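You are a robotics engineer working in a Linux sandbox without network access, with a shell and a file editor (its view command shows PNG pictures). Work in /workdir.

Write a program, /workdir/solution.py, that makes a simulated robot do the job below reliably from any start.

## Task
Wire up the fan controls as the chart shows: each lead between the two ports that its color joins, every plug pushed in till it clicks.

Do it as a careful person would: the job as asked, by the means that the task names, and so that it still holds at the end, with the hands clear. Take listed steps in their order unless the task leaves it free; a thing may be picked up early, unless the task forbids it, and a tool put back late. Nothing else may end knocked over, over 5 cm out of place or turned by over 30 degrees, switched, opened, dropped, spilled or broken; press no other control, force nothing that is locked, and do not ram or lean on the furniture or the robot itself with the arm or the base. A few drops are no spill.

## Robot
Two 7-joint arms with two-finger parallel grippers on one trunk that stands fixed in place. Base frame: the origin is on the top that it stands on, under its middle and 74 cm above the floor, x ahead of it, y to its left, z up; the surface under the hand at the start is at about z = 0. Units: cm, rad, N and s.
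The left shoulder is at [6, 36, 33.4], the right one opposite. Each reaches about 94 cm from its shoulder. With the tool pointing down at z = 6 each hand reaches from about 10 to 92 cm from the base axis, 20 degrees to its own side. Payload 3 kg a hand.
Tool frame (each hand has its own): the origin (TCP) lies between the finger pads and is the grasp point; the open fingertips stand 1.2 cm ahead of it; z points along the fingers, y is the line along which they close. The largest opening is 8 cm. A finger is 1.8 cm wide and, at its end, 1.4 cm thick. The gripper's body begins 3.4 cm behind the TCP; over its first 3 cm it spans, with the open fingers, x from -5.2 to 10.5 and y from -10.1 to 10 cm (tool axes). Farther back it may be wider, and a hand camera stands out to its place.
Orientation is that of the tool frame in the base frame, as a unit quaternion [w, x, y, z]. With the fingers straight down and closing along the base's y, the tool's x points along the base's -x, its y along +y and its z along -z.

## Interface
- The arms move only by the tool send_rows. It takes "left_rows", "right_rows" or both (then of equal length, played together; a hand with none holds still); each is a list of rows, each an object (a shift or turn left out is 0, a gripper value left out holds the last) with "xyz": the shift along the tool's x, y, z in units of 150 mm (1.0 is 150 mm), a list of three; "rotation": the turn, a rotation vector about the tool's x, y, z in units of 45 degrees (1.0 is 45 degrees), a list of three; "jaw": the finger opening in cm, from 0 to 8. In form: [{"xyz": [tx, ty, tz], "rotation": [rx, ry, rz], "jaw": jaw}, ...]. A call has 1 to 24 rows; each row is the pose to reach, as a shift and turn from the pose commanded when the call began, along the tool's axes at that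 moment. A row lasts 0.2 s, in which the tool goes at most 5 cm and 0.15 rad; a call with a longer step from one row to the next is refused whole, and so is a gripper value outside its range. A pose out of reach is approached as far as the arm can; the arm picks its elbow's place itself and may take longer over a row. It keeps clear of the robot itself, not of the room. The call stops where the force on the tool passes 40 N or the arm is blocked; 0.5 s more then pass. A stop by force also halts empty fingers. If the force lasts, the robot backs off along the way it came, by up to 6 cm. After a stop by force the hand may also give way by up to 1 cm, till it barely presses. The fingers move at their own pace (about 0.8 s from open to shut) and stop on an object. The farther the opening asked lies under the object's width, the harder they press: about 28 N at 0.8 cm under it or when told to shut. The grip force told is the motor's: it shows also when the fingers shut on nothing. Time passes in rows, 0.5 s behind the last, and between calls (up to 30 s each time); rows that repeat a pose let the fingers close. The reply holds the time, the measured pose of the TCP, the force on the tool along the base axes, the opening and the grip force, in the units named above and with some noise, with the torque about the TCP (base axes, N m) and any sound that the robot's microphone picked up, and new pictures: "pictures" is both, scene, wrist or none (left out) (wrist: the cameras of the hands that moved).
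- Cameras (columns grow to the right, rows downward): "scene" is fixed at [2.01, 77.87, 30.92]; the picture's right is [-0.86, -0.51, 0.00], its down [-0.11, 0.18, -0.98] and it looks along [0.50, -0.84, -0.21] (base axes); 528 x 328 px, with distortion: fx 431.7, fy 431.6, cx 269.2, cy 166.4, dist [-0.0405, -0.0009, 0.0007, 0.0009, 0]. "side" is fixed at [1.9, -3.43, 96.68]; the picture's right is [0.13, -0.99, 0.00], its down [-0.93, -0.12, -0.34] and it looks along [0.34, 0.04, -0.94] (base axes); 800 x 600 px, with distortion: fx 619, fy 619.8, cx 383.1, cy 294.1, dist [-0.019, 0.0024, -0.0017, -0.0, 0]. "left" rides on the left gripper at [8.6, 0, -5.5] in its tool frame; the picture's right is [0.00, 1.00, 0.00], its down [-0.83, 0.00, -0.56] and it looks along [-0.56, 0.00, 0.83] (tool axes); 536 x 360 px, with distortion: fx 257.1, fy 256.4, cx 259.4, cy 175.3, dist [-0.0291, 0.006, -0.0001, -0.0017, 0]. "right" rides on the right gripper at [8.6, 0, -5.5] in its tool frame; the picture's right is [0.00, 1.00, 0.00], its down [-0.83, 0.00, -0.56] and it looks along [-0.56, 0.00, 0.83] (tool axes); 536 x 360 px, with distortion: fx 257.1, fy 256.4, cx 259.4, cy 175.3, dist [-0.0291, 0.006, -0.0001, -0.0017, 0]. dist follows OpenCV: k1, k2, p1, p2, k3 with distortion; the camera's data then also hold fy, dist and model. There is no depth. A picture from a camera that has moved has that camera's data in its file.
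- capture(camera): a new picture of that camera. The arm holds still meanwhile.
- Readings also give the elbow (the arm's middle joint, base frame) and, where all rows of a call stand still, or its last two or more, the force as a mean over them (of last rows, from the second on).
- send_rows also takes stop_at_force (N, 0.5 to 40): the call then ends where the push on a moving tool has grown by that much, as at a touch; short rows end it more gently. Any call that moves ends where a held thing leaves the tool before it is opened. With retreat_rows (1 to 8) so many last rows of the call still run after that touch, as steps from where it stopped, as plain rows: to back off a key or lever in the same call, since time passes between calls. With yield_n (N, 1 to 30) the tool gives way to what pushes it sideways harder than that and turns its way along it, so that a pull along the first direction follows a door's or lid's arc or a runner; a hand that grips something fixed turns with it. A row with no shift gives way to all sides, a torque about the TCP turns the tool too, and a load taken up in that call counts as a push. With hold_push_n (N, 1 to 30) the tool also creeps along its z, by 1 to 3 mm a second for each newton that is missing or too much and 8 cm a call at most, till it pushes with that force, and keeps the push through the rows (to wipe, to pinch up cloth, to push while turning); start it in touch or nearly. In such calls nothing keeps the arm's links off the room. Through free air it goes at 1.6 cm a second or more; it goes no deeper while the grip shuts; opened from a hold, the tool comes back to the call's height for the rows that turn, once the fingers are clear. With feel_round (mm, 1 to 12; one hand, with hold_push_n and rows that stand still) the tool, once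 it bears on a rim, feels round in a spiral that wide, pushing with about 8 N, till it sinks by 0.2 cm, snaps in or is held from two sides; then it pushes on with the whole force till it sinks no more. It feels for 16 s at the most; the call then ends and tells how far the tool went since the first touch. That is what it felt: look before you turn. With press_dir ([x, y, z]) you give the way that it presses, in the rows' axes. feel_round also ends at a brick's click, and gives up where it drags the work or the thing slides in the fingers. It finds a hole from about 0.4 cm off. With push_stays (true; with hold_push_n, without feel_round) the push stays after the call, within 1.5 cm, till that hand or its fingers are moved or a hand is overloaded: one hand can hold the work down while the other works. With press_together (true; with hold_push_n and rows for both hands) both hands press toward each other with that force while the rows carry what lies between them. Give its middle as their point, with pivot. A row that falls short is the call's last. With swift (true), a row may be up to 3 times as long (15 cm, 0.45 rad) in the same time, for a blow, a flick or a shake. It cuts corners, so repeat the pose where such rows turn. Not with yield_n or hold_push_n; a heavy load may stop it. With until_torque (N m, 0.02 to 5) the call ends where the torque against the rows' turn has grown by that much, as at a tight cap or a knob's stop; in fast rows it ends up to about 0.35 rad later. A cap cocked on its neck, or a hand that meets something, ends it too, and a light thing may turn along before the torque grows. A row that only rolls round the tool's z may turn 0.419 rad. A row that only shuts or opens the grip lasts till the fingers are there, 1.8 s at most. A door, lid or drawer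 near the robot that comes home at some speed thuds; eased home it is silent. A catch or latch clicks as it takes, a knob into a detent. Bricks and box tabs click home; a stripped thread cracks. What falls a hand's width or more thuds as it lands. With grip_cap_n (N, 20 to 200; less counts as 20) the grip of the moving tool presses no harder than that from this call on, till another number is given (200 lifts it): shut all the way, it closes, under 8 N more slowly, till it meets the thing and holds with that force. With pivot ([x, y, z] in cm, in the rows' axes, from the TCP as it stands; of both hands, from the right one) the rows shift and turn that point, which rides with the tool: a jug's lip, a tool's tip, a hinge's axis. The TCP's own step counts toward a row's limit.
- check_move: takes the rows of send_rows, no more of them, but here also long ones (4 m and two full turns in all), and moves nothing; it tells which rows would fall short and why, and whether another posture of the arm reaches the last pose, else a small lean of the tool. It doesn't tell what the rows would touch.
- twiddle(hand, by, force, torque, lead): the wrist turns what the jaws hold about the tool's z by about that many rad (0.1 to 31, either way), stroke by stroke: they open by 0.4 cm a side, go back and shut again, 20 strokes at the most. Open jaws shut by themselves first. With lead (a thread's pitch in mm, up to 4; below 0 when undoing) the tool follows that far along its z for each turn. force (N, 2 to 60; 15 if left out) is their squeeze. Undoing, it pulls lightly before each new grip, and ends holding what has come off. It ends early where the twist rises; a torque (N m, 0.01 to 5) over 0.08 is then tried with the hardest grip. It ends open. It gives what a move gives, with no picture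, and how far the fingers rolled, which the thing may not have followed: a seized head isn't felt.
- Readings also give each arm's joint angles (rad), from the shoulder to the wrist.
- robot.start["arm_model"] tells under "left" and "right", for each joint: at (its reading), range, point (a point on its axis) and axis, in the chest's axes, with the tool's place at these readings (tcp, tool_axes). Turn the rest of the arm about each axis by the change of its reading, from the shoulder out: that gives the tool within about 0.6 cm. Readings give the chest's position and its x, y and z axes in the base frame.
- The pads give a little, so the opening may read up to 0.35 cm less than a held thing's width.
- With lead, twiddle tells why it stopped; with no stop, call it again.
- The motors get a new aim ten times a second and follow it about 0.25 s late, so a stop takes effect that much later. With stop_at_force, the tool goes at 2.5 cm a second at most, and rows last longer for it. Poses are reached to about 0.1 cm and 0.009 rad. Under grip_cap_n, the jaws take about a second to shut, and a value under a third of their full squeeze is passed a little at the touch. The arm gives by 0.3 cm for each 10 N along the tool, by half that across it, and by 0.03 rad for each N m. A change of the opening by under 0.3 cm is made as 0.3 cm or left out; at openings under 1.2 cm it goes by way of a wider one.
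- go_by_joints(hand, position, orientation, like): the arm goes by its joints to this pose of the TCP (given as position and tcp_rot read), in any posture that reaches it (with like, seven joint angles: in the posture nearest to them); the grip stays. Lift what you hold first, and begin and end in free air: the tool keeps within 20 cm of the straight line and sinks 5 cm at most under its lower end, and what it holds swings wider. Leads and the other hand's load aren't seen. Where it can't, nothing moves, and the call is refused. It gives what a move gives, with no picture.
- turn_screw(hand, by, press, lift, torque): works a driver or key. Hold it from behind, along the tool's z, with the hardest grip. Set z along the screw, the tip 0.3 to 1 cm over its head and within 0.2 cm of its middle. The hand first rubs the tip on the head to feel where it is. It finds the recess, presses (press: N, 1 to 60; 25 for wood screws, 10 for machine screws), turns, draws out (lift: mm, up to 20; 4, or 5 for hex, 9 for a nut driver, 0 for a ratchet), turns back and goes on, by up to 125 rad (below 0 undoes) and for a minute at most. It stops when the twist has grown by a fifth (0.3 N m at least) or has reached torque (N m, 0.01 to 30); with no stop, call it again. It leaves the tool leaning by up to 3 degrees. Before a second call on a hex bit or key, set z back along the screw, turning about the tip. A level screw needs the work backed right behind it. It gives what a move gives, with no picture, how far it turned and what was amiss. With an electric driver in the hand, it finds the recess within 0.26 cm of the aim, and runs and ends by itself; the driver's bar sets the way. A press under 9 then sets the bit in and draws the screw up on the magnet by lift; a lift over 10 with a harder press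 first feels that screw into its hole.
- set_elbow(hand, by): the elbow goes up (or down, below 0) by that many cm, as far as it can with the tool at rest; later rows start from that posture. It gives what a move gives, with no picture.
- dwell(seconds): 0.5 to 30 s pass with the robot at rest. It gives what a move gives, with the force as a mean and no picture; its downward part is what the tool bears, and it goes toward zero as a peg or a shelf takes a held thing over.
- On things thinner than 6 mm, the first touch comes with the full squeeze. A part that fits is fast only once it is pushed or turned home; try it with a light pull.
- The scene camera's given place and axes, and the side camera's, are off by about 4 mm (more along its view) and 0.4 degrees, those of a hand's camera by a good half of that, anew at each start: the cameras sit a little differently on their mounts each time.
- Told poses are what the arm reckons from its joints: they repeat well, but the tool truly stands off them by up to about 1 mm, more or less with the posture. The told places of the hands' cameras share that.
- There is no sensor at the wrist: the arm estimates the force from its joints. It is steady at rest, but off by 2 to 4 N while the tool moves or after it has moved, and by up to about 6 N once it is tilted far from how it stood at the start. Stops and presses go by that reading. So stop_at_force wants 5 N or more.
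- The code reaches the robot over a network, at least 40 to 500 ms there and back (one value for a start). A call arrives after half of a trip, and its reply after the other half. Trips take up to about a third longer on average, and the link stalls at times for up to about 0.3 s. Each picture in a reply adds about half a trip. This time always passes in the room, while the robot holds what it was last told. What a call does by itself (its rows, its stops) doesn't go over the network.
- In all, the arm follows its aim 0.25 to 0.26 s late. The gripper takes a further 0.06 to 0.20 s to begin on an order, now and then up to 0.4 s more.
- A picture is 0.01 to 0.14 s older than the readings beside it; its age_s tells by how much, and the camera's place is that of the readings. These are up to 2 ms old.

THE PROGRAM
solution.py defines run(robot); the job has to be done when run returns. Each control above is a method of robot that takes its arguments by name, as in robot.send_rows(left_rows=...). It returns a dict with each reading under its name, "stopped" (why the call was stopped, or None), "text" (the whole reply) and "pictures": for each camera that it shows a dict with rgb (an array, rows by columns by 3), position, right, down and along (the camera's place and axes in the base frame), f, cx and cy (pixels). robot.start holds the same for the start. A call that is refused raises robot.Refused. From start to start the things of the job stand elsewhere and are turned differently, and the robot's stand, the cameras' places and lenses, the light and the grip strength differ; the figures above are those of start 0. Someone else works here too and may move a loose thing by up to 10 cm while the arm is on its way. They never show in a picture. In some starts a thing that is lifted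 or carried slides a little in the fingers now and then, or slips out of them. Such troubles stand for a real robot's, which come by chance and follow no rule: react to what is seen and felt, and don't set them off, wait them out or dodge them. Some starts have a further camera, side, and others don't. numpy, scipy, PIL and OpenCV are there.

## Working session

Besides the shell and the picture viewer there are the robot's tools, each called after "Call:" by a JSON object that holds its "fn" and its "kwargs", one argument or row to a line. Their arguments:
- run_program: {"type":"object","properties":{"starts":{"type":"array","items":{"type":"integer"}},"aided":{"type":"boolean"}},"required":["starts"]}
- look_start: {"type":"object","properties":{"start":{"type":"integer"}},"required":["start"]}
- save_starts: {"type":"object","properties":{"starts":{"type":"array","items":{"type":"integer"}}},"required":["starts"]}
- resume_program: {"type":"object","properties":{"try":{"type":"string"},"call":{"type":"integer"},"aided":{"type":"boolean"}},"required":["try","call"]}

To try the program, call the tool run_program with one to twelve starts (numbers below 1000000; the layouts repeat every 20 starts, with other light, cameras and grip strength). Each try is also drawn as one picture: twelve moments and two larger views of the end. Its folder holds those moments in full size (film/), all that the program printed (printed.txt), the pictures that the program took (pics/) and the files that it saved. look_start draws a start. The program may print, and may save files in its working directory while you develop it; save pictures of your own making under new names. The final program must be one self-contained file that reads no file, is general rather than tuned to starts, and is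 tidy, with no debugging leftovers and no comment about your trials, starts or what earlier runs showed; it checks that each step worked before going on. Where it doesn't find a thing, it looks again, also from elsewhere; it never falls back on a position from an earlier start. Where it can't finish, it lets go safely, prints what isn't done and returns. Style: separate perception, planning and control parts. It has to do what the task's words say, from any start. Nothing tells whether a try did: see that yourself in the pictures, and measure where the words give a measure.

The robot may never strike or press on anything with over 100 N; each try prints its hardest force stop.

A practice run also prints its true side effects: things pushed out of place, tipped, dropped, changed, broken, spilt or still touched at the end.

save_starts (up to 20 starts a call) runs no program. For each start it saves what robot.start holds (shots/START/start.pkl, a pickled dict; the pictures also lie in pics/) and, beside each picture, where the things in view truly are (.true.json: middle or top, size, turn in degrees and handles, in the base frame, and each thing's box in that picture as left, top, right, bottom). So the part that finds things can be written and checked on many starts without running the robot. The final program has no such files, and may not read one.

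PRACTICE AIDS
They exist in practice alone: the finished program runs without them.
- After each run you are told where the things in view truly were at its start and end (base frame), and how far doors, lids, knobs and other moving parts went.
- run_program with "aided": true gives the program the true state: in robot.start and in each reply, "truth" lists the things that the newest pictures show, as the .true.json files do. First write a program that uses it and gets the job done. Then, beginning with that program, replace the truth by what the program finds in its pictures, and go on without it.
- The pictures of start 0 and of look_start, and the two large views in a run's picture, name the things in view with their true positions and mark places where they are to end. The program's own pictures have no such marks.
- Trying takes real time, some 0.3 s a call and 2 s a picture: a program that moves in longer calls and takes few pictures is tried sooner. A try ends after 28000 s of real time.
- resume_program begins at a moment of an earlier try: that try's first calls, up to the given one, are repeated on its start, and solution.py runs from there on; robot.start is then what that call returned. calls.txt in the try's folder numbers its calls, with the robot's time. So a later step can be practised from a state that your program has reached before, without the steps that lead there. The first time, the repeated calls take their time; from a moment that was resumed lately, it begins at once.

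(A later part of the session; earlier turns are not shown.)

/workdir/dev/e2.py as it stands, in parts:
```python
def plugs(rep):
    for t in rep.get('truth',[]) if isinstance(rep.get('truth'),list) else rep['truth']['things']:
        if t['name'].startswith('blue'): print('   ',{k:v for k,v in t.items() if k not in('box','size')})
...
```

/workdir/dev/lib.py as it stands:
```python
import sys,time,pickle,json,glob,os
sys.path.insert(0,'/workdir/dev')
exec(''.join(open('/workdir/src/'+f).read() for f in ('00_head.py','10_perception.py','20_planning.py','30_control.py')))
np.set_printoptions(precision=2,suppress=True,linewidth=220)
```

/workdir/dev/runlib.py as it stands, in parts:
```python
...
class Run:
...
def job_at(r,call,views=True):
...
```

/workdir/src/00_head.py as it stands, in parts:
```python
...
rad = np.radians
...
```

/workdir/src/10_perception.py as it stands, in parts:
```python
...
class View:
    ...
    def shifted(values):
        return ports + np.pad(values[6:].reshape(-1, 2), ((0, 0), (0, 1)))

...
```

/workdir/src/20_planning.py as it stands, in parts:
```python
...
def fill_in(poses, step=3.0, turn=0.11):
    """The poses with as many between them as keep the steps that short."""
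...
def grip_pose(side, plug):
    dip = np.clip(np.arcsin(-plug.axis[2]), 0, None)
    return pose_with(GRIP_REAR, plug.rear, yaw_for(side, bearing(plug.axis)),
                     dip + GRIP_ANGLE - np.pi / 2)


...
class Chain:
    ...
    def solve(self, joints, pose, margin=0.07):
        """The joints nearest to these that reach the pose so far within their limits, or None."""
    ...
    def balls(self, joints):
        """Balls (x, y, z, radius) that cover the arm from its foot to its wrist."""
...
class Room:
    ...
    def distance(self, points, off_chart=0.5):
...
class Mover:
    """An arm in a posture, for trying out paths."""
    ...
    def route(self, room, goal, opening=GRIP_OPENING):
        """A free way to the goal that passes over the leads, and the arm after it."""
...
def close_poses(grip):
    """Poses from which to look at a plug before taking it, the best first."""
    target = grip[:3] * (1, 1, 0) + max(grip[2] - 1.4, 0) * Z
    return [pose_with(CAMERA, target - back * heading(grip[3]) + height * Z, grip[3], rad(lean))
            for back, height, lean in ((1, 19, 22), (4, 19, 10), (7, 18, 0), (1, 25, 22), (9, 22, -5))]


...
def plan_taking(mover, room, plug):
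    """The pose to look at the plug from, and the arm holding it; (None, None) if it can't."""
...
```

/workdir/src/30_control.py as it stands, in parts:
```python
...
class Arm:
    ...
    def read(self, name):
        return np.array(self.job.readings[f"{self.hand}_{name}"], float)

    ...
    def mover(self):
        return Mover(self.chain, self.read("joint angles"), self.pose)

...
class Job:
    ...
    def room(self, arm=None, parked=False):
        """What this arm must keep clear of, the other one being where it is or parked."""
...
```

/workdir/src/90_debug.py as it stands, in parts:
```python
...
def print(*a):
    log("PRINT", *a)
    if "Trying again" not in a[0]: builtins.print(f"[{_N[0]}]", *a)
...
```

```bash
cd /workdir; cat src/10_perception.py
```

```text
# ----------------------------------------------------------------------------
# Perception
# ----------------------------------------------------------------------------

# Log colour ratios (red to green, blue to yellow) with the table's taken as zero:
# for each colour, the background nearest to it and the colour itself.
NEUTRAL = np.array([-0.08, 0.27])
HUES = {"red": ((0, 0), (1.0, -0.4)), "green": ((0, 0), (-0.92, 0.07)),
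        "yellow": ((0, 0), (0.06, -1.1)), "blue": (NEUTRAL, (-0.55, 1.19))}
PAD_CORNER = np.array([0.75, 3.67, 1.2])    # an open finger pad's inner corner, in the tool's frame


class View:
    """One picture of a hand camera, freed of distortion."""

    def __init__(self, picture, tool_position, tool_axes, opening, table_tint=None):
        self.origin = np.array(picture["position"], float)
        self.axes = np.column_stack([picture["right"], picture["down"], picture["along"]])
        self.focal = picture["f"]
        self.lens = np.array([[picture["f"], 0, picture["cx"]],
                              [0, picture.get("fy", picture["f"]), picture["cy"]], [0, 0, 1]])
        rgb = cv2.undistort(np.asarray(picture["rgb"], np.float32), self.lens,
                            np.array(picture.get("dist", np.zeros(5)), float))
        self.shape = rgb.shape[:2]
        self.soft = cv2.GaussianBlur(np.sqrt(np.maximum(rgb, 0)), (0, 0), 0.7)
        self.value = rgb.max(axis=2) + 4
        logs = np.log(cv2.GaussianBlur(rgb, (0, 0), 0.6) + 4)
        self.tint = np.dstack([logs[..., 0] - logs[..., 1], logs[..., 2] - logs[..., :2].mean(2)])
        self.tool_position, self.tool_axes = tool_position, tool_axes
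        self.clear = self._beside_fingers(opening)
        self.table_tint = self._table_tint() if table_tint is None else table_tint
        self.tint -= self.table_tint
        self._shares = {}

    def remount(self, mount):
        """Correct the told place of the camera by a shift and a turn along its own axes."""
        self.origin = self.origin + self.axes @ mount[:3]
        self.axes = self.axes @ Rotation.from_rotvec(mount[3:]).as_matrix()

    def in_tool_frame(self):
        view = copy(self)
        view.origin = (self.origin - self.tool_position) @ self.tool_axes
        view.axes = self.tool_axes.T @ self.axes
        view._shares = {}
        return view

    def with_fingers(self):
        view = copy(self)
        view.clear = np.ones(self.shape, bool)
        return view

    def _beside_fingers(self, opening):
        fingers = np.zeros(self.shape, bool)
        for side in (-1, 1):
            tip = grid((-1.0, 1.0), side * (opening / 2 + np.array([-0.3, 1.6])), (-0.8, 1.45))
            root = grid((-1.3, 1.3), side * (opening / 2 + np.array([0.2, 3.2])), (-4.2,))
            for part in (tip, np.vstack([tip[::2], root])):
                fingers |= self.outline(self.tool_position + part @ self.tool_axes.T, 3)
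        return ~fingers

    def _table_tint(self):
        tints = self.sample(self.tint, grid(np.arange(31, 50), np.arange(-20, 36), (0,)))
        return np.nanmedian(tints, axis=0)

    def depth(self, points):
        return (points - self.origin) @ self.axes[:, 2]

    def pixels(self, points):
        local = (points - self.origin) @ self.axes @ self.lens.T
        return local[..., :2] / np.maximum(local[..., 2:], 0.05)

    def ray(self, pixel):
        return unit(self.axes @ np.linalg.solve(self.lens, [pixel[0], pixel[1], 1]))

    def at_height(self, pixel, height):
        ray = self.ray(pixel)
        return self.origin + np.multiply.outer((height - self.origin[2]) / min(ray[2], -0.05), ray)

    def outline(self, points, grow=0):
        """The pixels that the points' convex hull covers."""
        mask = np.zeros(self.shape, np.uint8)
        hull = cv2.convexHull(np.clip(self.pixels(points), -2e4, 2e4).round().astype(np.int32))
        cv2.fillConvexPoly(mask, hull, 1)
        return cv2.dilate(mask, np.ones((2 * grow + 1,) * 2, np.uint8)) > 0

    def sample(self, image, points):
        """The image's values where the points show; NaN where they don't."""
        pixels = self.pixels(points).astype(np.float32).reshape(-1, 2)
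        rows = -(-len(pixels) // 1000)
        where = np.resize(pixels, (rows * 1000, 2)).reshape(rows, 1000, 2)
        known = np.where(self.clear.reshape(self.shape + (1,) * (image.ndim - 2)), image, np.nan)
        values = cv2.remap(known.astype(np.float32), where, None, cv2.INTER_LINEAR,
                           borderValue=(np.nan,) * 4)
        values = values.reshape((-1,) + image.shape[2:])[:len(pixels)]
        return values.reshape(points.shape[:-1] + image.shape[2:])

    def hide(self, points, grow=2):
        self.clear = self.clear & ~self.outline(points, grow)

    def share(self, colour):
        """For each pixel, how much of it has that colour, from 0 to 1."""
        if colour not in self._shares:
            self._shares[colour] = self._black() if colour == "black" else self._hue(colour)
        return self._shares[colour]

    def _hue(self, colour):
        ground, hue = np.array(HUES[colour], np.float32)
        offset, way = self.tint - ground, unit(hue - ground)
        along, aside = offset @ way, np.abs(offset @ [-way[1], way[0]])
        amount = np.clip((along / np.linalg.norm(hue - ground) - 0.16) / 0.44, 0, 1)
        return (amount * np.clip((0.12 + 0.75 * along - aside) / 0.15, 0, 1)).astype(np.float32)

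    def _black(self):
        size = int(2.8 * self.focal / max(self.origin[2] - 2, 8)) | 1
        kernel = cv2.getStructuringElement(cv2.MORPH_ELLIPSE, (size, size))
        ground = cv2.morphologyEx(cv2.GaussianBlur(self.value, (0, 0), 1), cv2.MORPH_CLOSE, kernel)
        return self.darkness(ground)

    def darkness(self, ground):
        grey = np.clip((0.55 - np.linalg.norm(self.tint - NEUTRAL, axis=2)) / 0.2, 0, 1)
        return (np.clip((0.85 - self.value / ground) / 0.4, 0, 1) * grey).astype(np.float32)


def mean_known(values, axis=0, fill=0.0):
    known = np.isfinite(values)
    count = known.sum(axis=axis)
    return np.where(count > 0, np.where(known, values, 0).sum(axis=axis) / np.maximum(count, 1), fill)


def ring_score(view, points):
    """How well a gold ring round a dark hole shows at each of the points."""
    def circle(image, radius):
        offsets = np.array([radius * heading(a) for a in np.arange(12) * np.pi / 6])
        return view.sample(image, points[..., None, :] + offsets)

    gold = np.clip(-view.tint[..., 1], -0.25, 0.6)
    light = np.log(view.value)
    ring = np.sort(circle(gold, 0.58) - circle(gold, 1.12), axis=-1)[..., :9].mean(axis=-1)
    hole = np.median(circle(light, 0.58), axis=-1) - circle(light, 0.12).mean(axis=-1)
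    return np.clip(ring / 0.6, 0, 1) * np.clip(0.3 + hole, 0, 1.3)


def find_ring(views, near, reach=1.0):
    """The middle of the port's ring near that point, and how well it shows."""
    for step in (reach / 5, reach / 20):
        offsets = np.arange(-5, 6) * step
        points = near + grid(offsets, offsets, (0,))
        scores = mean_known(np.array([ring_score(view, points) for view in views]))
        weights = np.maximum(scores - 0.85 * scores.max(), 0) + 1e-9
        near = weights @ points / weights.sum()
    return near, scores.max()


def find_hole(view, near):
    """The middle of a port's hole, seen between the fingers from close by; None if it is hidden."""
    view = view.with_fingers()
    ring, score = find_ring([view], near, 0.6)
    offsets = grid(*[np.arange(-0.5, 0.51, 0.04)] * 2, (0,))
    offsets = offsets[np.linalg.norm(offsets, axis=1) < 0.5]
    for _ in range(2):
        light = view.sample(view.value, ring + offsets)
        hole, rim = np.percentile(light, (10, 75))
        dark = np.clip((rim - light) / (rim - hole + 1e-6) - 0.3, 0, 0.5) + 1e-9
        ring = ring + dark @ offsets / dark.sum()
    return ring if score > 0.4 and np.linalg.norm(ring - near) < 0.6 else None


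def shows_empty(views, colour, port):
    """Whether the port's ring and hole show, and no plug of that colour over them."""
    points = port + np.outer((1.3, 2.0, 2.6), Z)
    return (all(mean_known(view.sample(view.share(colour), points)) < 0.35 for view in views)
            and any(find_ring([view], port, 0.4)[1] > 0.55 for view in views))


def find_ports(views):
    """The ten ports in the chart's order, or None."""
    step = 0.25
    xs, ys = np.arange(14, 52, step), np.arange(-44, 44, step)
    points = np.dstack([*np.meshgrid(xs, ys, indexing="ij"), np.full((len(xs), len(ys)), PORT_TOP)])
    scores = np.nan_to_num([ring_score(view, points) for view in views]).max(axis=0)
    peaks = (scores == ndimage.maximum_filter(scores, 9)) & (scores > 0.3)
    rings = points[peaks][np.argsort(-scores[peaks])[:24]]
    if len(rings) < 7:
        return None

    def near_line(first, second):
        return np.abs(np.cross(rings - first, unit(second - first))[:, 2]) < 0.7

    in_row = max((near_line(a, b) for a, b in product(rings, rings) if a[1] > b[1] + 10),
                 key=np.sum, default=None)
    if in_row is None or in_row.all() or in_row.sum() < 6:
        return None
    slope, offset = np.polyfit(rings[in_row, 1], rings[in_row, 0], 1)
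    ys = ys[::-1]
    line = np.column_stack([offset + slope * ys, ys, np.full(len(ys), PORT_TOP)])
    rows = np.round((line[:, 0] - xs[0]) / step).astype(int).clip(0, len(xs) - 1)
    along = ndimage.maximum_filter(scores, (5, 1))[rows, np.arange(len(ys))[::-1]]
    places = arrange_row(ndimage.gaussian_filter1d(along, 1), step)
    ports = np.vstack([line[places], rings[~in_row][0]])
    found = [find_ring(views, port) for port in ports]
    for first, last, _ in BOXES:
        shifts = [found[i][0] - ports[i] for i in range(first, last + 1) if found[i][1] > 0.2]
        if 2 * len(shifts) <= last - first:
            return None
        ports[first:last + 1] += np.median(shifts, axis=0)
    return ports


def arrange_row(scores, step):
    """The places along the row that suit the boxes' pattern of ports best."""
    best = {place: (score, [place]) for place, score in enumerate(scores)}
    for port in range(1, 9):
        new_box = any(port == first for first, _, _ in BOXES)
        gaps = range(int(6 / step), int(14 / step)) if new_box else [round(PORT_PITCH / step)]
        reached = {}
        for (place, (total, path)), gap in product(best.items(), gaps):
            there = place + gap
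            if there < len(scores) and total + scores[there] > reached.get(there, (-1,))[0]:
                reached[there] = (total + scores[there], path + [there])
        best = reached
    return max(best.values())[1]


def pad_corners(views):
    """Where the tips of the open finger pads show: they alone are dark in every picture."""
    light = np.max([view.value / np.median(view.value) for view in views], axis=0)
    corners = []
    for side in (-1, 1):
        left, top = (views[0].in_tool_frame().pixels(PAD_CORNER * (1, side, 1))
                     + (20 * side - 40, -30)).astype(int)
        patch = cv2.resize(light[top:top + 75, left:left + 80], None, fx=4, fy=4)
        labels, _ = ndimage.label(patch < np.percentile(patch, (8, 75)).mean())
        rows, columns = np.nonzero(labels == np.bincount(labels[labels > 0]).argmax())
        inner = columns.min() if side > 0 else columns.max() + 1
        corners.append((left + inner / 4 - 0.5, top + rows.min() / 4 - 0.5))
    return np.array(corners)


def calibrate(views, ports):
    """How the camera truly sits on its mount, and the ports.

    The pictures show the ports' rings from several sides, and the open fingers.
    """
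    own, corners = views[0].in_tool_frame(), pad_corners(views)
    sights = []
    for view, (index, port) in product(views, enumerate(ports)):
        ring, score = find_ring([view], port, 1.2)
        if score > 0.45:
            sights.append((view, index, view.pixels(ring)))
    box_of = [box for box, (first, last, _) in enumerate(BOXES) for _ in range(first, last + 1)]

    def shifted(values):
        return ports + np.pad(values[6:].reshape(-1, 2), ((0, 0), (0, 1)))

    def misfit(values):
        turn, places = Rotation.from_rotvec(values[3:6]).as_matrix(), shifted(values)
        errors = [values[:3] / 0.2, values[3:6] / rad(0.3), values[6:]]
        errors += [(places - ports)[i + 1, :2] / 0.1 - (places - ports)[i, :2] / 0.1
                   for i in range(len(ports) - 1) if box_of[i] == box_of[i + 1]]
        marks = [(view, places[index], pixel, 0.07) for view, index, pixel in sights]
        marks += [(own, PAD_CORNER * (1, side, 1), pixel, 0.02) for side, pixel in zip((-1, 1), corners)]
        for view, point, pixel, slack in marks:
            local = ((point - view.origin) @ view.axes - values[:3]) @ turn @ view.lens.T
            errors.append((local[:2] / local[2] - pixel) / np.hypot(0.4, slack * view.focal / local[2]))
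        return np.concatenate(errors)

    values = least_squares(misfit, np.zeros(6 + 2 * len(ports)), loss="soft_l1", x_scale="jac").x
    return values[:6], shifted(values)


def find_chart(views, near=None):
    """Where the chart stands, from the outline of its pale board; None if it doesn't show."""
    edge, rise = np.linspace(-20, 20, 17), np.linspace(1, 15, 8)
    inside = np.vstack([grid(edge, (0.35,)), grid((-20.65, 20.65), rise), grid(edge[::2], (3.5, 22))])
    sides = grid((-21.35, 21.35), rise)
    before = grid((-0.35, -1.2), edge, (-0.25,))
    pales = [np.clip(1.6 - np.linalg.norm(view.tint - NEUTRAL * 0.9, axis=2) / 0.15, 0, 1)
             for view in views]
    origin = Chart(np.zeros(3), 0.0)
    marks = np.vstack([origin.face(*inside.T), origin.face(*sides.T), before])
    signs = np.where(np.arange(len(marks)) < len(inside), 1, -1)

    def best_of(guesses, blur):
        turns = Rotation.from_rotvec(np.outer(guesses[:, 2], Z)).as_matrix()
        points = marks @ turns.transpose(0, 2, 1) + (guesses * [1, 1, 0] + 0.25 * Z)[:, None]
        seen = mean_known(np.array([view.sample(cv2.GaussianBlur(pale, (0, 0), blur), points)
                                    for view, pale in zip(views, pales)]), fill=0.5)
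        scores = ((2 * seen - 1) * signs).mean(axis=1)
        return guesses[scores.argmax()], scores.max()

    if near is None:
        guess, _ = best_of(grid(np.arange(41, 60, 1.2), np.arange(-20, 28, 1.5),
                                rad(np.arange(-18, 19, 3))), 4)
    else:
        guess = np.array([*near.foot[:2], near.yaw])
    for scale, blur in ((1, 2), (1, 2), (1, 2), (0.35, 1), (0.12, 1)):
        steps = np.arange(-3, 4) * scale
        guess, score = best_of(guess + grid(0.5 * steps, 0.7 * steps, rad(steps)), blur)
    return Chart(np.array([guess[0], guess[1], 0.25]), guess[2]) if score > 0.45 else None


def read_chart(view, chart):
    """The colour of the line that ends at each port, or None.

    A scan across the board that cuts nine lines gives the row's ports from left to
    right. The line that has only one end in the row leads to the lamp.
    """
    step = 0.1
    lefts = np.arange(CHART_HALF_WIDTH - 0.5, 0.5 - CHART_HALF_WIDTH, -step)
    readings = []
    for up in np.arange(5, CHART_LENGTH - 5, 0.25):
        points = chart.face(lefts[:, None], up + np.linspace(-0.7, 0.7, 5))
        shares = np.array([view.sample(view.share(colour), points).min(axis=1) for colour in COLOURS])
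        if np.isnan(shares).any():
            continue
        runs = ndimage.find_objects(ndimage.label(shares.max(axis=0) > 0.5)[0])
        row = [COLOURS[shares[:, run].sum(axis=1).argmax()] for run, in runs
               if (run.stop - run.start) * step > 0.35]
        single = [colour for colour in COLOURS if row.count(colour) == 1]
        if len(row) == 9 and len(single) == 1 and max(map(row.count, COLOURS)) == 2:
            readings.append(tuple(row + single))
    return max(readings, key=readings.count) if len(readings) >= 3 else None


RIM = np.array([(np.cos(a), np.sin(a)) for a in np.arange(16) * np.pi / 8])
# A plug's parts, each as two rims (place along the axis, radius): body, boot, cable.
PLUG_PARTS = (((PLUG_HALF, PLUG_RADIUS), (-PLUG_HALF, PLUG_RADIUS)),
              ((-PLUG_HALF, 0.38), (-PLUG_HALF - BOOT, 0.27)),
              ((-PLUG_HALF, CABLE_RADIUS), (-PLUG_HALF - BOOT - 2, CABLE_RADIUS)))


def silhouette(view, centre, axis, pixels, parts=PLUG_PARTS):
    """How far, in pixels, each of these pixels lies outside a plug's outline."""
    rim = RIM @ across(axis)
    outside = np.full(len(pixels), np.inf)
    for part in parts:
        points = np.vstack([centre + along * axis + radius * rim for along, radius in part])
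        corners = view.pixels(points)
        hull = corners[cv2.convexHull(corners.astype(np.float32), returnPoints=False)[:, 0]]
        edges = np.roll(hull, -1, axis=0) - hull
        normals = edges[:, ::-1] * [1, -1] / (np.linalg.norm(edges, axis=1)[:, None] + 1e-9)
        outside = np.minimum(outside, (pixels @ normals.T - (hull * normals).sum(axis=1)).max(axis=1))
    return outside


def fit_plug(views, guess, trust=(0.02, 0.02, 0.3, 0.05, 0.6), rounds=(0.3, 0.0)):
    """The plug near the guess whose outline suits the pictures best.

    trust weighs a shift along x, y and z and the two turns against the pictures.
    """
    plug = guess
    for blur in rounds:
        patches = [patch for view in views if (patch := plug_patch(view, plug, blur))]
        if not patches:
            return Plug(guess.colour, guess.centre, guess.axis)
        tilts = np.array(across(guess.axis))

        def pose(change):
            return guess.centre + change[:3], unit(guess.axis + change[3:] @ tilts)

        def covers(change):
            return np.concatenate([np.clip(0.5 - silhouette(view, *pose(change), pixels) / soft, 0, 1)
                                   for view, pixels, _, soft, _ in patches])

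        seen = np.concatenate([patch[2] for patch in patches])
        weight = np.concatenate([np.full(len(patch[2]), patch[4]) for patch in patches])
        start = np.concatenate([plug.centre - guess.centre, tilts @ plug.axis / (plug.axis @ guess.axis)])
        change = least_squares(
            lambda change: np.concatenate([weight * (covers(change - 1) - seen), trust * (change - 1)]),
            start + 1, diff_step=5e-3, max_nfev=10, xtol=2e-3, ftol=1e-3).x - 1
        cover = covers(change)
        plug = Plug(guess.colour, *pose(change))
        plug.match = weight**2 @ np.minimum(cover, seen) / (weight**2 @ np.maximum(cover, seen) + 0.05)
    return plug


def plug_patch(view, plug, blur):
    """The pixels round a plug: view, places, colour shares, edge width and weight."""
    if view.depth(plug.centre) < 4:
        return None
    scale = view.focal / view.depth(plug.centre)
    reach = PLUG_HALF + BOOT + 0.3 + blur
    rim = RIM @ across(plug.axis) * (PLUG_RADIUS + 0.4 + blur)
    near = view.outline(plug.centre + np.vstack([rim + reach * plug.axis, rim - reach * plug.axis]))
    stride = max(1, round(scale / 12))
    rows, columns = np.nonzero((near & view.clear)[::stride, ::stride])
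    rows, columns = rows * stride, columns * stride
    if len(rows) * stride**2 < 2 * scale**2:
        return None
    share = view.share(plug.colour)
    if blur:
        share = cv2.GaussianBlur(share, (0, 0), 0.6 * blur * scale)
    return (view, np.column_stack([columns, rows]).astype(float), share[rows, columns],
            2.0 + 1.8 * blur * scale, stride / scale)


def thick_blobs(view, colour):
    """The patches of that colour that are as thick as a plug: middle and long way, in pixels."""
    thickness = cv2.distanceTransform((view.share(colour) > 0.5).astype(np.uint8), cv2.DIST_L2, 5)
    scale = view.focal / view.origin[2]
    labels, _ = ndimage.label((thickness > 0.43 * scale) & view.clear, np.ones((3, 3)))
    for label, box in enumerate(ndimage.find_objects(labels), 1):
        pixels = (np.argwhere(labels[box] == label) + [box[0].start, box[1].start])[:, ::-1]
        if 0.15 * scale**2 < len(pixels) < 5 * scale**2:
            middle = pixels.mean(axis=0)
            yield middle, np.linalg.svd(pixels - middle, full_matrices=False)[2][0]


def find_plugs(views, colour, filled=()):
    """The plugs of that colour, the clearest first, but for those in the filled ports."""
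    def is_loose(plug):
        return all(np.linalg.norm((plug.centre - port)[:2]) > 2.4 for port in filled)

    heights = np.arange(PLUG_RADIUS, 14, 0.25)
    blurred = [cv2.GaussianBlur(view.share(colour), (0, 0), 0.3 * view.focal / view.origin[2])
               for view in views]
    guesses = []
    for view in views:
        for middle, way in thick_blobs(view, colour):
            line = view.at_height(middle, heights)
            support = np.array([other.sample(share, line) for other, share in zip(views, blurred)])
            scores = (np.nan_to_num(support, nan=0.6) - 0.6).sum(axis=0) - 0.015 * heights
            best = scores.argmax()
            axis = unit(view.at_height(middle + way, heights[best]) - line[best])
            guesses.append((scores[best], Plug(colour, line[best], axis)))
    guesses = [(score, guess) for score, guess in guesses if score > 0.1 and is_loose(guess)]
    plugs, tried = [], []
    for score, guess in sorted(guesses, key=lambda entry: -entry[0])[:10]:
        if any(np.linalg.norm(guess.centre - point) < 1.3 for point in tried):
            continue
        axes = [guess.axis, -guess.axis] + [-Z] * int(guess.centre[2] > 1.6)
        plug = max((fit_plug(views, Plug(colour, guess.centre, axis)) for axis in axes),
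                   key=lambda plug: plug.match)
        new = all(np.linalg.norm(plug.centre - point) > 1.1 for point in tried)
        if plug.match > 0.58 and new and is_loose(plug):
            plugs.append(plug)
            tried.append(plug.centre)
    return sorted(plugs, key=lambda plug: -plug.match)


def settled(plug):
    """The plug resting on the table, flat or on its pin, if the pictures allow that."""
    dips = rad(np.arange(0, 41))
    heights = PLUG_RADIUS * np.cos(dips) + PLUG_HALF * np.sin(dips)
    misfits = (((dips - np.arcsin(-plug.axis[2])) / rad(5))**2
               + (np.maximum(plug.centre[2] - heights, -0.15) / 0.15)**2 - 1.5 * (dips == 0))
    best = misfits.argmin()
    if misfits[best] > 4 and plug.centre[2] > heights[best]:
        return plug
    axis = np.cos(dips[best]) * unit(plug.axis * (1, 1, 0)) - np.sin(dips[best]) * Z
    return Plug(plug.colour, np.append(plug.centre[:2], heights[best]), axis, plug.match)


def refit(views, plug):
    """The plug as these views show it, beginning with the first; flat on the table, if in doubt."""
    def flat(plug):
        below = views[0].at_height(views[0].pixels(plug.centre), PLUG_RADIUS)
        return Plug(plug.colour, below, unit(plug.axis * (1, 1, 0) + 1e-6 * X))

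    raised = abs(plug.axis[2]) > 0.1 or abs(plug.centre[2] - PLUG_RADIUS) > 0.25
    free = max((fit_plug(views, guess) for guess in [plug] + [flat(plug)] * int(raised)),
               key=lambda fit: fit.match)
    lying = fit_plug(views, flat(free), trust=(0.02, 0.02, 30, 0.05, 30))
    return lying if lying.match > free.match - 0.025 else settled(free)


def find_held(views, guess):
    """The plug between the fingers, in the tool's frame, from the edges of its two rims.

    The views differ in their background, so only the plug's edges show in all of them.
    """
    views = [view.in_tool_frame().with_fingers() for view in views]
    front, flank = np.linspace(-65, 65, 13), np.linspace(70, 140, 8)
    angles = rad(np.concatenate([front, -flank, np.linspace(-55, 55, 9), flank]))[:, None]
    in_front = np.arange(len(angles))[:, None] < len(front)
    along, radius = np.where(in_front, 1.25, -PLUG_HALF), np.where(in_front, 0.55, 0.62)
    weights = np.where(in_front, 0.4 / len(front), 0.6 / (len(angles) - len(front)))[:, 0]
    ways = np.array([guess.axis, Y, np.cross(Y, guess.axis)])

    def best_of(changes):
        slants = guess.slant + changes[:, 3]
        axes = np.column_stack([-np.sin(slants), 0 * slants, np.cos(slants)])
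        centres = guess.centre + changes[:, :3] @ ways + 0.5 * (axes - guess.axis)
        outward = np.cos(angles) * np.cross(axes, Y)[:, None] + np.sin(angles) * Y
        rims = centres[:, None] + along * axes[:, None] + radius * outward
        steps = np.nan_to_num([np.linalg.norm(view.sample(view.soft, rims + 0.045 * outward)
                                              - view.sample(view.soft, rims - 0.045 * outward), axis=-1)
                               for view in views])
        matches = (steps / (steps + 1)).prod(axis=0) ** (1 / len(views)) @ weights
        beyond = (rims + 0.15 * outward)[:, 3:len(front) - 3]
        spill = np.min([view.sample(view.share(guess.colour), beyond) for view in views], axis=0)
        doubts = (0.02 * np.linalg.norm(changes / (0.3, 0.1, 0.15, rad(6)), axis=1)
                  + 0.15 * mean_known(spill, axis=1) + (slants < rad(60)))
        best = (matches - doubts).argmax()
        return changes[best], Plug(guess.colour, centres[best], axes[best], matches[best])

    change, _ = best_of(grid((-0.4, 0, 0.4), (-0.04, 0.04), np.arange(-0.8, 0.81, 0.04),
                             rad(np.arange(-20, 41, 1.2))))
    fine = np.arange(-3, 4)
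    return best_of(change + grid(0.1 * fine, 0.025 * fine, 0.02 * fine, rad(0.5 * fine)))[1]


def uncovered_length(views, plug, mate):
    """How far a lead shows from this plug before another one lies across it."""
    step, corner = 0.1, np.minimum(plug.centre, mate.centre)[:2] - 10
    far = np.maximum(plug.centre, mate.centre)[:2] + 10
    xs, ys = (np.arange(low, high, step) for low, high in zip(corner, far))
    points = np.dstack([*np.meshgrid(xs, ys, indexing="ij"), np.full((len(xs), len(ys)), 0.35)])
    shares = np.array([view.sample(np.maximum(view.share(plug.colour), 0.5 * view.share("black"))
                                   if plug.colour == "blue" else view.share(plug.colour), points) for view in views])
    ranges = np.array([np.linalg.norm(points - view.origin, axis=-1) for view in views])
    weights = np.isfinite(shares) * np.exp(-ranges / 1.5) + 1e-40
    labels, _ = ndimage.label(np.average(np.nan_to_num(shares), 0, weights) > 0.2, np.ones((3, 3)))
    piece = labels == labels[tuple(((plug.centre[:2] - corner) / step).astype(int))]
    return np.linalg.norm(points[piece] - plug.centre, axis=-1).max()


def trace_lead(views, colour, starts, way):
    """Where a lead on the table first crosses the lines that run that way from the starts."""
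    distances = np.arange(0.5, 9, 0.1)
    lines = starts[:, None] + CABLE_RADIUS * Z + np.outer(distances, way)
    shares = mean_known(np.array([view.sample(view.share(colour), lines) for view in views]))
    crossings = np.where(shares > 0.35, shares - 0.1 * distances, -np.inf).argmax(axis=1)
    return lines[np.arange(len(lines)), crossings][shares.max(axis=1) > 0.35]


def cable_cover(views, points, colours=COLOURS):
    """For each point, how surely a lead of one of these colours lies there."""
    covers = []
    for colour in colours:
        shares = np.array([view.sample(view.share(colour), points) for view in views])
        least = np.nan_to_num(shares, nan=1.0).min(axis=0)
        covers.append(np.where(np.isfinite(shares).any(axis=0), least, 0))
    return np.max(covers, axis=0)
```

```bash
cd /workdir; cat tmp/ed.py; cat dev/runlib.py; grep -n -B14 -A12 "forearm" runs/025_start31/dbg.txt | cut -c1-260; sed -n 450,462p runs/025_start31/calls.txt | cut -c1-250
```

```text
def sub(path, old, new, count=1):
    s=open(path).read()
    assert old in s, (path, old[:60])
    open(path,'w').write(s.replace(old,new,count))
def between(path, start, end, new):
    s=open(path).read()
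    a=s.index(start); b=s.index(end,a) if end else len(s)
    open(path,'w').write(s[:a]+new+s[b:])
H='/workdir/src/00_head.py'; P='/workdir/src/10_perception.py'; L='/workdir/src/20_planning.py'; C='/workdir/src/30_control.py'; D='/workdir/src/90_debug.py'
from lib import *
class Run:
    def __init__(s, name):
        s.dir='/workdir/runs/'+name
        s.d=pickle.load(open(s.dir+'/dbg.pkl','rb'))
        files=sorted([f for f in glob.glob(s.dir+'/pics/*.png') if not os.path.basename(f).startswith('000') and ('left' in os.path.basename(f) or 'right' in os.path.basename(f))], key=lambda f:int(os.path.basename(f).split('_')[0]))
        s.pics={}
        for p,f in zip(s.d['pics'],files[-len(s.d['pics']):]): p['file']=f; s.pics[p['call']]=p
        s.states={q['call']:q for q in s.d['states']}
    def bgr(s,c): return cv2.imread(s.pics[c]['file'])
    def view(s,c):
        p=s.pics[c]; v=View(dict(p['pic'],rgb=s.bgr(c)[...,::-1]),*p['args'])
        if p['mount'] is not None: v.remount(p['mount'])
        v.call=c
        return v
    def und(s,c):
        p=s.pics[c]['pic']; K=np.array([[p['f'],0,p['cx']],[0,p['fy'],p['cy']],[0,0,1]])
        return cv2.undistort(s.bgr(c),K,np.array(p['dist'],float))
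    def truth(s,c,colour,near):
        T=[t for t in s.pics[c]['truth'] if t['name']==colour+' plug']
        return min(T,key=lambda t:np.linalg.norm(np.array(t['centre'])-near)) if T else None
def mosaic(ims,cols,out='/workdir/tmp/a.png',scale=1):
    ims=[cv2.resize(i,None,fx=scale,fy=scale,interpolation=cv2.INTER_AREA if scale<1 else cv2.INTER_CUBIC) for i in ims]
    h=max(i.shape[0] for i in ims); w=max(i.shape[1] for i in ims)
    rows=(len(ims)+cols-1)//cols; M=np.zeros((rows*h,cols*w,3),np.uint8)
    for k,i in enumerate(ims): M[k//cols*h:k//cols*h+i.shape[0],k%cols*w:k%cols*w+i.shape[1]]=i
    cv2.imwrite(out,M)
def contour(im,mask,col):
    cs,_=cv2.findContours(mask.astype(np.uint8),cv2.RETR_LIST,cv2.CHAIN_APPROX_NONE); cv2.drawContours(im,cs,-1,col,1)
def label(im,t): cv2.putText(im,str(t),(4,16),cv2.FONT_HERSHEY_SIMPLEX,0.55,(255,0,255),2); return im
def main():
    r=Run(sys.argv[1]); cols=int(sys.argv[2]); sc=float(sys.argv[3])
    mosaic([label(r.bgr(int(c)),c) for c in sys.argv[4:]],cols,scale=sc)
def job_at(r,call,views=True):
    n=int(r.dir.split('start')[1])
    start=r.d.get('start') or pickle.load(open(f'/workdir/shots/{n}/start.pkl','rb'))
    class R: pass
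    R.start=start; j=Job(R); st=r.states[call]
    j.readings=dict(start); j.readings.update(st['readings']); j.arm=j.arms[st['hand']]
    j.scene=Scene(st['ports'],st['wiring'],Chart(*st['chart']),set(st['filled']),[Plug(*p) for p in st['plugs']],[],st['setbacks'])
    if views:
        j.scene.views=[r.view(c) for c in st['views']]
        for v in j.scene.views: v.hide(j.scene.chart.corners())
    return j
if __name__=='__main__': main()
91-[422]    hold [-0.29  0.01  1.18] th 74 m 0.84 prior [-0.27  1.22] 72 w 1.14 yl [30. 72.] true [-0.29 -0.08  1.2 ] tilt 1
92-[433]    heard snap stopped 
93-[435]    press True at [ 26.88 -23.97] grip 45.2: 1.12/-1 1.05/-1 0.90/1 0.77/2 0.68/3 0.61/4 0.54/5 0.35/6 0.19/6 0.12/7 0.12/3
94-[445] SURVEY left t=988 cpu 1.8 filled [0, 1, 2, 3, 4, 5, 8] chart [54.5   6.22] 3.7 views [441, 443, 445]
95-[445]     yellow [41.07 -9.95  0.71] yaw 80 dip -5 m 0.86
96-[445]     seated: [('yel', [26.0, -24.5, 4.8], 2)]
97-[445] MOVE cpu 3.8 right cost -5.7 yellow [41.07 -9.95  0.71] yaw 80 dip -5 m 0.86 -> port 7 seat end [ 25.95 -24.48   7.  ] mate None
98-[449]    refind yellow [ 41.13 -10.02   0.65] yaw 79 dip -0 m 0.79  err [-0.07 -0.12 -0.05] true dip 0
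99-[451]    refind yellow [ 41.15 -10.03   0.65] yaw 80 dip -0 m 0.75  err [-0.05 -0.13 -0.05] true dip 0
100-[453]    heard None stopped stopped in row 6 (right hand): the force on the tool changed by as much as was asked; the commanded pose now lies on the row's line, as far along as t
101-[453]    stop at [ 41.04 -10.65   2.04] [ 80. -18.] force [-1.1 -0.7 -0.2] -> [-1.2  0.4  1.8] guard 8
102-[454]    heard None stopped stopped in row 2 (right hand): the force on the tool changed by as much as was asked; the commanded pose now lies on the row's line, as far along as t
103-[454]    stop at [ 41.05 -10.62   2.02] [ 80. -18.] force [-1.2  0.4  1.8] -> [-1.2 -1.4  2.4] guard 8
104-[455] PRINT Trying again: the fingers came down on something
105:[456]    heard None stopped stopped in row 4 (right hand): the arm was blocked (forearm on something outside); the commanded pose is now the measured one
106-[456]    stop at [ 40.83 -10.44  20.19] [ 80. -18.] force [-0.9 -0.6 -2.3] -> [-1.2 -1.8  0.6] guard None
107-[463] SURVEY right t=1031 cpu 1.7 filled [0, 1, 2, 3, 4, 5, 8] chart [54.76  6.38] 4.0 views [459, 461, 463]
108-[463]     seated: []
109-[463] MOVE cpu 5.0 right cost -3.9 yellow [ 41.3  -10.11   0.73] yaw 80 dip -5 m 0.84 -> port 7 seat end [ 25.95 -24.48   7.  ] mate None
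110-[465]    refind yellow [ 41.32 -10.1    0.65] yaw 79 dip -0 m 0.85  err [ 0.12 -0.2  -0.05] true dip 0
111-[467]    refind yellow [ 41.32 -10.12   0.65] yaw 79 dip 0 m 0.84  err [ 0.12 -0.22 -0.05] true dip 0
112-[469]    heard None stopped stopped in row 6 (right hand): the force on the tool changed by as much as was asked; the commanded pose now lies on the row's line, as far along as t
113-[469]    stop at [ 41.18 -10.67   2.03] [ 79. -18.] force [-0.8 -1.4  0.6] -> [-1.8  0.6  1.7] guard 8
114-[470]    heard None stopped stopped in row 2 (right hand): the force on the tool changed by as much as was asked; the commanded pose now lies on the row's line, as far along as t
115-[470]    stop at [ 41.15 -10.76   2.01] [ 79. -18.] force [-1.8  0.6  1.7] -> [-0.5 -0.7  1.8] guard 8
116-[476]    hole [ 26.06 -15.56] shift [-0.15 -0.05]
117-[478]    hold [-0.31 -0.01  1.5 ] th 73 m 0.72 prior [-0.2   1.52] 72 w 1.12 yl [-0. 72.] true [-0.37  0.06  1.54] tilt 2
450 1006.9 s send_rows
451 1007.0 s capture
452 1008.7 s send_rows
453 1010.6 s send_rows
454 1011.7 s send_rows
455 1016.3 s send_rows
456 1018.5 s send_rows
457 1022.9 s go_by_joints
458 1026.1 s send_rows
459 1026.1 s capture
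460 1028.5 s send_rows
461 1028.5 s capture
462 1030.6 s send_rows
```

```bash
cd /workdir; grep -n -B8 -A6 "stop at" runs/025_start29/dbg.txt | cut -c1-260 | head -120; cat tmp/sum.py
```

```text
90-[365]    hold [-0.48 -0.04  1.08] th 74 m 0.74 prior [-0.39  1.03] 72 w 1.15 yl [-5. 68.] true [-0.49  0.    1.01] tilt 4
91-[378]    heard snap stopped 
92-[380]    press True at [ 39.75 -26.59] grip 39.1: 1.22/-4 1.06/-4 0.94/-4 0.85/-2 0.76/1 0.64/5 0.57/7 0.50/10 0.46/13 0.42/14 0.12/11 -0.00/13 -0.00/1
93-[390] SURVEY right t=1098 cpu 2.1 filled [0, 1, 3, 4, 6, 7, 8, 9] chart [53.49 -1.37] 2.7 views [386, 388, 390]
94-[390]     seated: [('gre', [38.9, -26.5, 4.7], 1)]
95-[390] MOVE cpu 2.3 right cost 6.8 black [ 49.08 -15.25   0.7 ] yaw -92 dip -10 m 0.76 -> push [-8.35  0.22] [358.49 -12.  ] open 0.0
96-[392]    refind black [ 49.05 -15.32   0.65] yaw -88 dip -0 m 0.70  err [-0.15 -0.02  0.05] true dip 0
97-[398]    heard None stopped stopped in row 3 (right hand): the force on the tool passed its limit at 50 N (the readings are from after the stop); the commanded pose is now the me
98:[398]    stop at [ 42.54 -15.56  13.56] [ -1. -16.] force [ 0.9  1.2 -3.3] -> [-0.3 -3.  -7.7] guard None
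99-[399]    heard None stopped stopped (right hand): the force on the tool passed its limit at 50 N (the readings are from after the stop); the commanded pose is now the measured on
100-[400]    heard None stopped stopped in row 2 (right hand): the force on the tool passed its limit at 89 N (the readings are from after the stop); the commanded pose is now the me
101:[400]    stop at [ 46.62 -19.96  16.72] [-13. -30.] force [-11.7  10.3 -31.9] -> [-18.9   9.8 -28.4] guard None
102-[400] PRINT Trying again: the right arm was held up: stopped in row 2 (right hand): the force on the tool passed its limit at 89 N (the readings are from after the stop); the commanded pose is now the measured one
103-[401]    heard None stopped stopped in row 2 (right hand): the force on the tool passed its limit at 49 N (the readings are from after the stop); the commanded pose is now the me
104:[401]    stop at [ 46.05 -20.15  17.25] [-13. -33.] force [-18.9   9.8 -28.4] -> [ -8.9   6.1 -19.1] guard None
105-[402]    heard None stopped stopped (right hand): the force on the tool passed its limit at 48 N (the readings are from after the stop); the commanded pose is now the measured on
106-[403]    heard pop, thud stopped 
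107-[403] PRINT Trying again: the right arm was held up: it fell short
108-[411] SURVEY right t=1153 cpu 3.2 filled [0, 1, 3, 4, 7, 8, 9] chart [53.49 -1.45] 2.7 views [407, 409, 411]
109-[411]     black [ 40.76 -13.74   0.4 ] yaw -117 dip -5 m 0.73
110-[411]     green [ 34.95 -26.86   4.09] yaw 13 dip -10 m 0.79
--
116-[446]    heard snap stopped 
117-[448]    press True at [ 39.63 -26.64] grip 39.3: 1.20/-4 1.00/-4 0.97/-2 0.84/-0 0.80/2 0.70/4 0.62/7 0.55/11 0.51/12 0.27/12 0.13/12 0.04/14 0.04/1
118-[458] SURVEY right t=1295 cpu 4.0 filled [0, 1, 3, 4, 7, 8, 9] chart [53.49 -1.45] 2.8 views [454, 456, 458]
119-[458]     green [39.4  -9.37  0.6 ] yaw 12 dip -0 m 0.91
120-[458]     seated: []
121-[458] MOVE cpu 4.1 right cost -3.7 green [39.4  -9.37  0.6 ] yaw 12 dip -0 m 0.91 -> drag [5.08 3.  ] [12.82  0.  ] open 2.3
122-[460]    refind green [39.38 -9.32  0.65] yaw 12 dip 0 m 0.88  err [-0.12 -0.12 -0.05] true dip 0
123-[465]    heard None stopped stopped in row 5 (right hand): the force on the tool changed by as much as was asked; the commanded pose now lies on the row's line, as far along as t
124:[465]    stop at [44.48 -6.36  1.59] [12.  0.] force [ 1.2  1.9 -2.3] -> [0.9 1.5 0.9] guard 8
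125-[476] SURVEY right t=1344 cpu 3.9 filled [0, 1, 3, 4, 7, 8, 9] chart [53.49 -1.37] 2.8 views [472, 474, 476]
126-[476]     green [44.29 -6.78  0.75] yaw 8 dip -9 m 0.87
127-[476]     seated: [('gre', [38.8, -26.5, 4.7], 1)]
128-[476] MOVE cpu 5.5 right cost -5.5 green [44.29 -6.78  0.75] yaw 8 dip -9 m 0.87 -> port 6 seat end [ 38.78 -26.6    7.  ] mate None
129-[478]    refind green [44.26 -6.73  0.65] yaw 8 dip -0 m 0.86  err [-0.04 -0.03 -0.25] true dip -12
130-[480]    refind green [44.26 -6.71  0.65] yaw 8 dip -0 m 0.86  err [-0.04 -0.01 -0.25] true dip -12
131-[482]    heard None stopped stopped in row 6 (right hand): the force on the tool changed by as much as was asked; the commanded pose now lies on the row's line, as far along as t
132:[482]    stop at [43.62 -6.88  1.76] [  8. -18.] force [0.1 2.1 1.1] -> [0.4 1.7 3.1] guard 8
133-[489]    hole [ 25.95 -10.54] shift [-0.02 -0.04]
134-[491]    hold [-0.25 -0.04  0.93] th 85 m 0.76 prior [-0.28  1.2 ] 72 w 1.15 yl [10. 72.] true [-0.31  0.    1.03] tilt 13
135-[506]    press False at [ 26.68 -10.48] grip 39.0: 1.18/-5 1.03/-1 0.93/1 0.91/4 0.87/10 0.85/12 0.71/14 0.67/20 0.60/23 0.52/25 0.35/26 0.30/31 0.30/4
136-[508]    heard None stopped stopped in row 2 (right hand): the force on the tool changed by as much as was asked; the commanded pose now lies on the row's line, as far along as t
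137:[508]    stop at [ 26.58 -10.47   5.7 ] [-0. 80.] force [  6.7   4.7 -19.7] -> [3.  2.8 6.8] guard 12
138-[513] PRINT Trying again: the right arm was held up: stopped in row 2 (right hand): the force on the tool changed by as much as was asked; the commanded pose now lies on the row's line, as far along as the tool got
139-[521] SURVEY right t=1453 cpu 3.4 filled [0, 1, 3, 4, 7, 8, 9] chart [53.55 -1.37] 2.8 views [517, 519, 521]
140-[521]     green [41.41 -2.64  0.62] yaw 35 dip 0 m 0.91
141-[521]     seated: []
142-[521] MOVE cpu 5.5 right cost -6.0 green [41.41 -2.64  0.62] yaw 35 dip 0 m 0.91 -> port 6 seat end [ 38.78 -26.6    7.  ] mate None
143-[523]    refind green [41.4  -2.61  0.65] yaw 35 dip 0 m 0.89  err [-0.1  -0.11 -0.05] true dip 0
import sys,re
def summ(run):
    out=[];cur='';last=''
    for l in open(f'/workdir/runs/{run}/dbg.txt'):
        n=l.split(']')[0][1:]
        l=re.sub(r'\s+',' ',l)
        m=re.search(r'MOVE cpu \S+ (\w)\w+ cost (\S+) (\w{3})\w* \[ ?(\S+) (\S+) (\S+) ?\] yaw (\S+) dip (\S+) m \S+ -> (port \d|push|drag|free)(.*)',l)
        if m:
            out.append(cur); by='RE' if 'reseat' in m[10] else ''; last=''
            cur=f"{n}{m[1].upper()} {m[3]}({float(m[4]):.0f},{float(m[5]):.0f},{m[7]})>{by}{m[9][-1] if 'port' in m[9] else m[9]}"
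        elif 'MOVE' in l: out.append(cur); cur=f'{n} none'
        elif 'press False' in l: cur+='x'
        elif 'press True' in l: cur+='!'
        elif 'Trying again' in l:
            t=' <'+l.split('again: ')[1][:46].strip().replace('the ','')+'>'
            cur+=t if t!=last else '"'; last=t
        elif 'heard' in l and 'snap' not in l and 'heard None' not in l: cur+=' '+l.split('heard ')[1].split(' stopped')[0]
        elif 'MISSING' in l: cur+=' M'+l.split()[-1]
        elif 'stop at' in l and 'guard None' in l: cur+=f' HARD@{n}'
        elif 'stop at' in l and 'guard 12' in l: cur+=f' stop@{n}'
        elif 'Traceback' in l: cur+=' TRACEBACK'
    print(run,'|'.join(out+[cur]))
for r in sys.argv[2:]: summ(f'{sys.argv[1]}_start{r}')
```

```bash
cd /workdir; ls runs/025_start31 runs/025_start31/film; cat dev/lib.py; cd dev; cat > t31.py <<'E'
from runlib import *
r=Run('025_start31'); j=job_at(r,445)
print(j.cameras)
j.arm=j.arms['right']
j.readings['left_joint angles']=j.arms['left'].chain.rest
arm=j.arm; room=j.room()
plug=j.scene.plugs[0]
look,hold=plan_taking(arm.mover,room,plug)
print(look,hold.pose,hold.joints)
m=hold
for z in (2,5,8,12,16,20,24,28,32,36):
    p=np.array([40.9,-10.5,z,rad(80),rad(-18)])
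    js=m.chain.solve(m.joints,p,0.0)
    if js is None: print(z,None); continue
    m=Mover(m.chain,js,p)
    b=m.chain.balls(js)[:8]
    print(z,js,(room.distance(b[:,:3])-b[:,3]).round(1),b[[0,3,5,6],:3].round(0).tolist())
E
python t31.py
```

```text
runs/025_start31:
calls.txt
dbg.pkl
dbg.txt
film
film.png
pics
printed.txt
solution.py

runs/025_start31/film:
00_0s.png
01_39s.png
02_87s.png
03_150s.png
04_222s.png
05_327s.png
06_411s.png
07_576s.png
08_790s.png
09_1028s.png
10_1148s.png
11_1302s.png
import sys,time,pickle,json,glob,os
sys.path.insert(0,'/workdir/dev')
exec(''.join(open('/workdir/src/'+f).read() for f in ('00_head.py','10_perception.py','20_planning.py','30_control.py')))
np.set_printoptions(precision=2,suppress=True,linewidth=220)
[array([57.48, 95.83, 84.35,  9.  ]), array([ 11.56, -15.4 ,  99.24,   9.  ])]Traceback (most recent call last):
  File "/workdir/dev/t31.py", line 9, in <module>
    print(look,hold.pose,hold.joints)
               ^^^^^^^^^
AttributeError: 'NoneType' object has no attribute 'pose'
```

```bash
cd /workdir/dev; cat > t31.py <<'E'
from runlib import *
r=Run('025_start31'); j=job_at(r,445)
j.arm=j.arms['right']
j.readings['left_joint angles']=j.arms['left'].chain.rest
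arm=j.arm; room=j.room()
plug=j.scene.plugs[0]
print(arm.pose, arm.read('joint angles'), arm.chain.rest)
grip=grip_pose(-1,plug); print(grip)
for look in close_poses(grip):
    path,there=arm.mover.route(room,look)
    print(look, there and there.joints)
    if there:
        m=there
        for p in fill_in([look,shifted(grip,3.5*Z),grip,shifted(grip,34*Z)],4):
            js=m.chain.solve(m.joints,p,0.0)
            if js is None: print(p,None); continue
            m=Mover(m.chain,js,p)
            b=m.chain.balls(js)[:8]
            print(p,js,(room.distance(b[:,:3])-b[:,3]).round(1),b[[0,3,5,6],:3].round(0).tolist())
        break
E
python t31.py
```

```text
[ 20.97 -38.99  51.99   0.     0.  ] [-0.02 -1.23 -0.06  2.45 -0.06  1.92 -0.06] [-0.01 -1.23 -0.06  2.45 -0.06  1.92 -0.06]
[ 38.53 -12.09   1.38  -1.57  -0.3 ]
[ 38.54 -17.    10.68  -1.57   0.38] [-0.5  -0.01  1.06  2.79  1.18  0.36  1.01]
[ 38.54 -17.    10.68  -1.57   0.38] [-0.5  -0.01  1.06  2.79  1.18  0.36  1.01] [19.3 23.6 27.5 24.3 23.  21.6 18.5 12.2] [[31.0, -20.0, 32.0], [28.0, -19.0, 50.0], [21.0, -26.0, 61.0], [11.0, -28.0, 65.0]]
[ 38.54 -16.3    9.85  -1.57   0.29] [-0.47  0.09  1.05  2.8   0.85  0.22  1.31] [17.7 20.6 24.8 23.7 22.4 20.6 17.6 11. ] [[30.0, -20.0, 30.0], [28.0, -19.0, 48.0], [24.0, -27.0, 60.0], [13.0, -29.0, 65.0]]
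[ 38.54 -15.6    9.02  -1.57   0.19] [-0.3   0.12  0.86  2.81  0.42  0.17  1.71] [16.4 18.4 21.9 22.7 22.  20.3 17.6 10.9] [[30.0, -21.0, 29.0], [26.0, -19.0, 46.0], [25.0, -27.0, 59.0], [14.0, -29.0, 65.0]]
[ 38.53 -14.9    8.19  -1.57   0.09] None
[ 38.53 -14.19   7.37  -1.57  -0.01] None
[ 38.53 -13.49   6.54  -1.57  -0.11] None
[ 38.53 -12.79   5.71  -1.57  -0.2 ] None
[ 38.53 -12.09   4.88  -1.57  -0.3 ] None
[ 38.53 -12.09   1.38  -1.57  -0.3 ] None
[ 38.53 -12.09   5.16  -1.57  -0.3 ] None
[ 38.53 -12.09   8.94  -1.57  -0.3 ] None
[ 38.53 -12.09  12.72  -1.57  -0.3 ] None
[ 38.53 -12.09  16.49  -1.57  -0.3 ] None
[ 38.53 -12.09  20.27  -1.57  -0.3 ] None
[ 38.53 -12.09  24.05  -1.57  -0.3 ] None
[ 38.53 -12.09  27.83  -1.57  -0.3 ] None
[ 38.53 -12.09  31.61  -1.57  -0.3 ] [-0.5  -0.72  1.1   2.4   0.37  1.28  1.86] [21.2 17.8 10.8  4.8  4.5  3.2  8.2 12.9] [[30.0, -8.0, 52.0], [13.0, -7.0, 57.0], [2.0, -14.0, 63.0], [-8.0, -18.0, 57.0]]
[ 38.53 -12.09  35.38  -1.57  -0.3 ] [-0.48 -0.74  1.02  2.34  0.34  1.38  1.85] [21.  17.7 10.5  4.4  4.4  3.7  8.7 13.5] [[30.0, -8.0, 56.0], [12.0, -7.0, 59.0], [1.0, -15.0, 64.0], [-8.0, -18.0, 57.0]]
```

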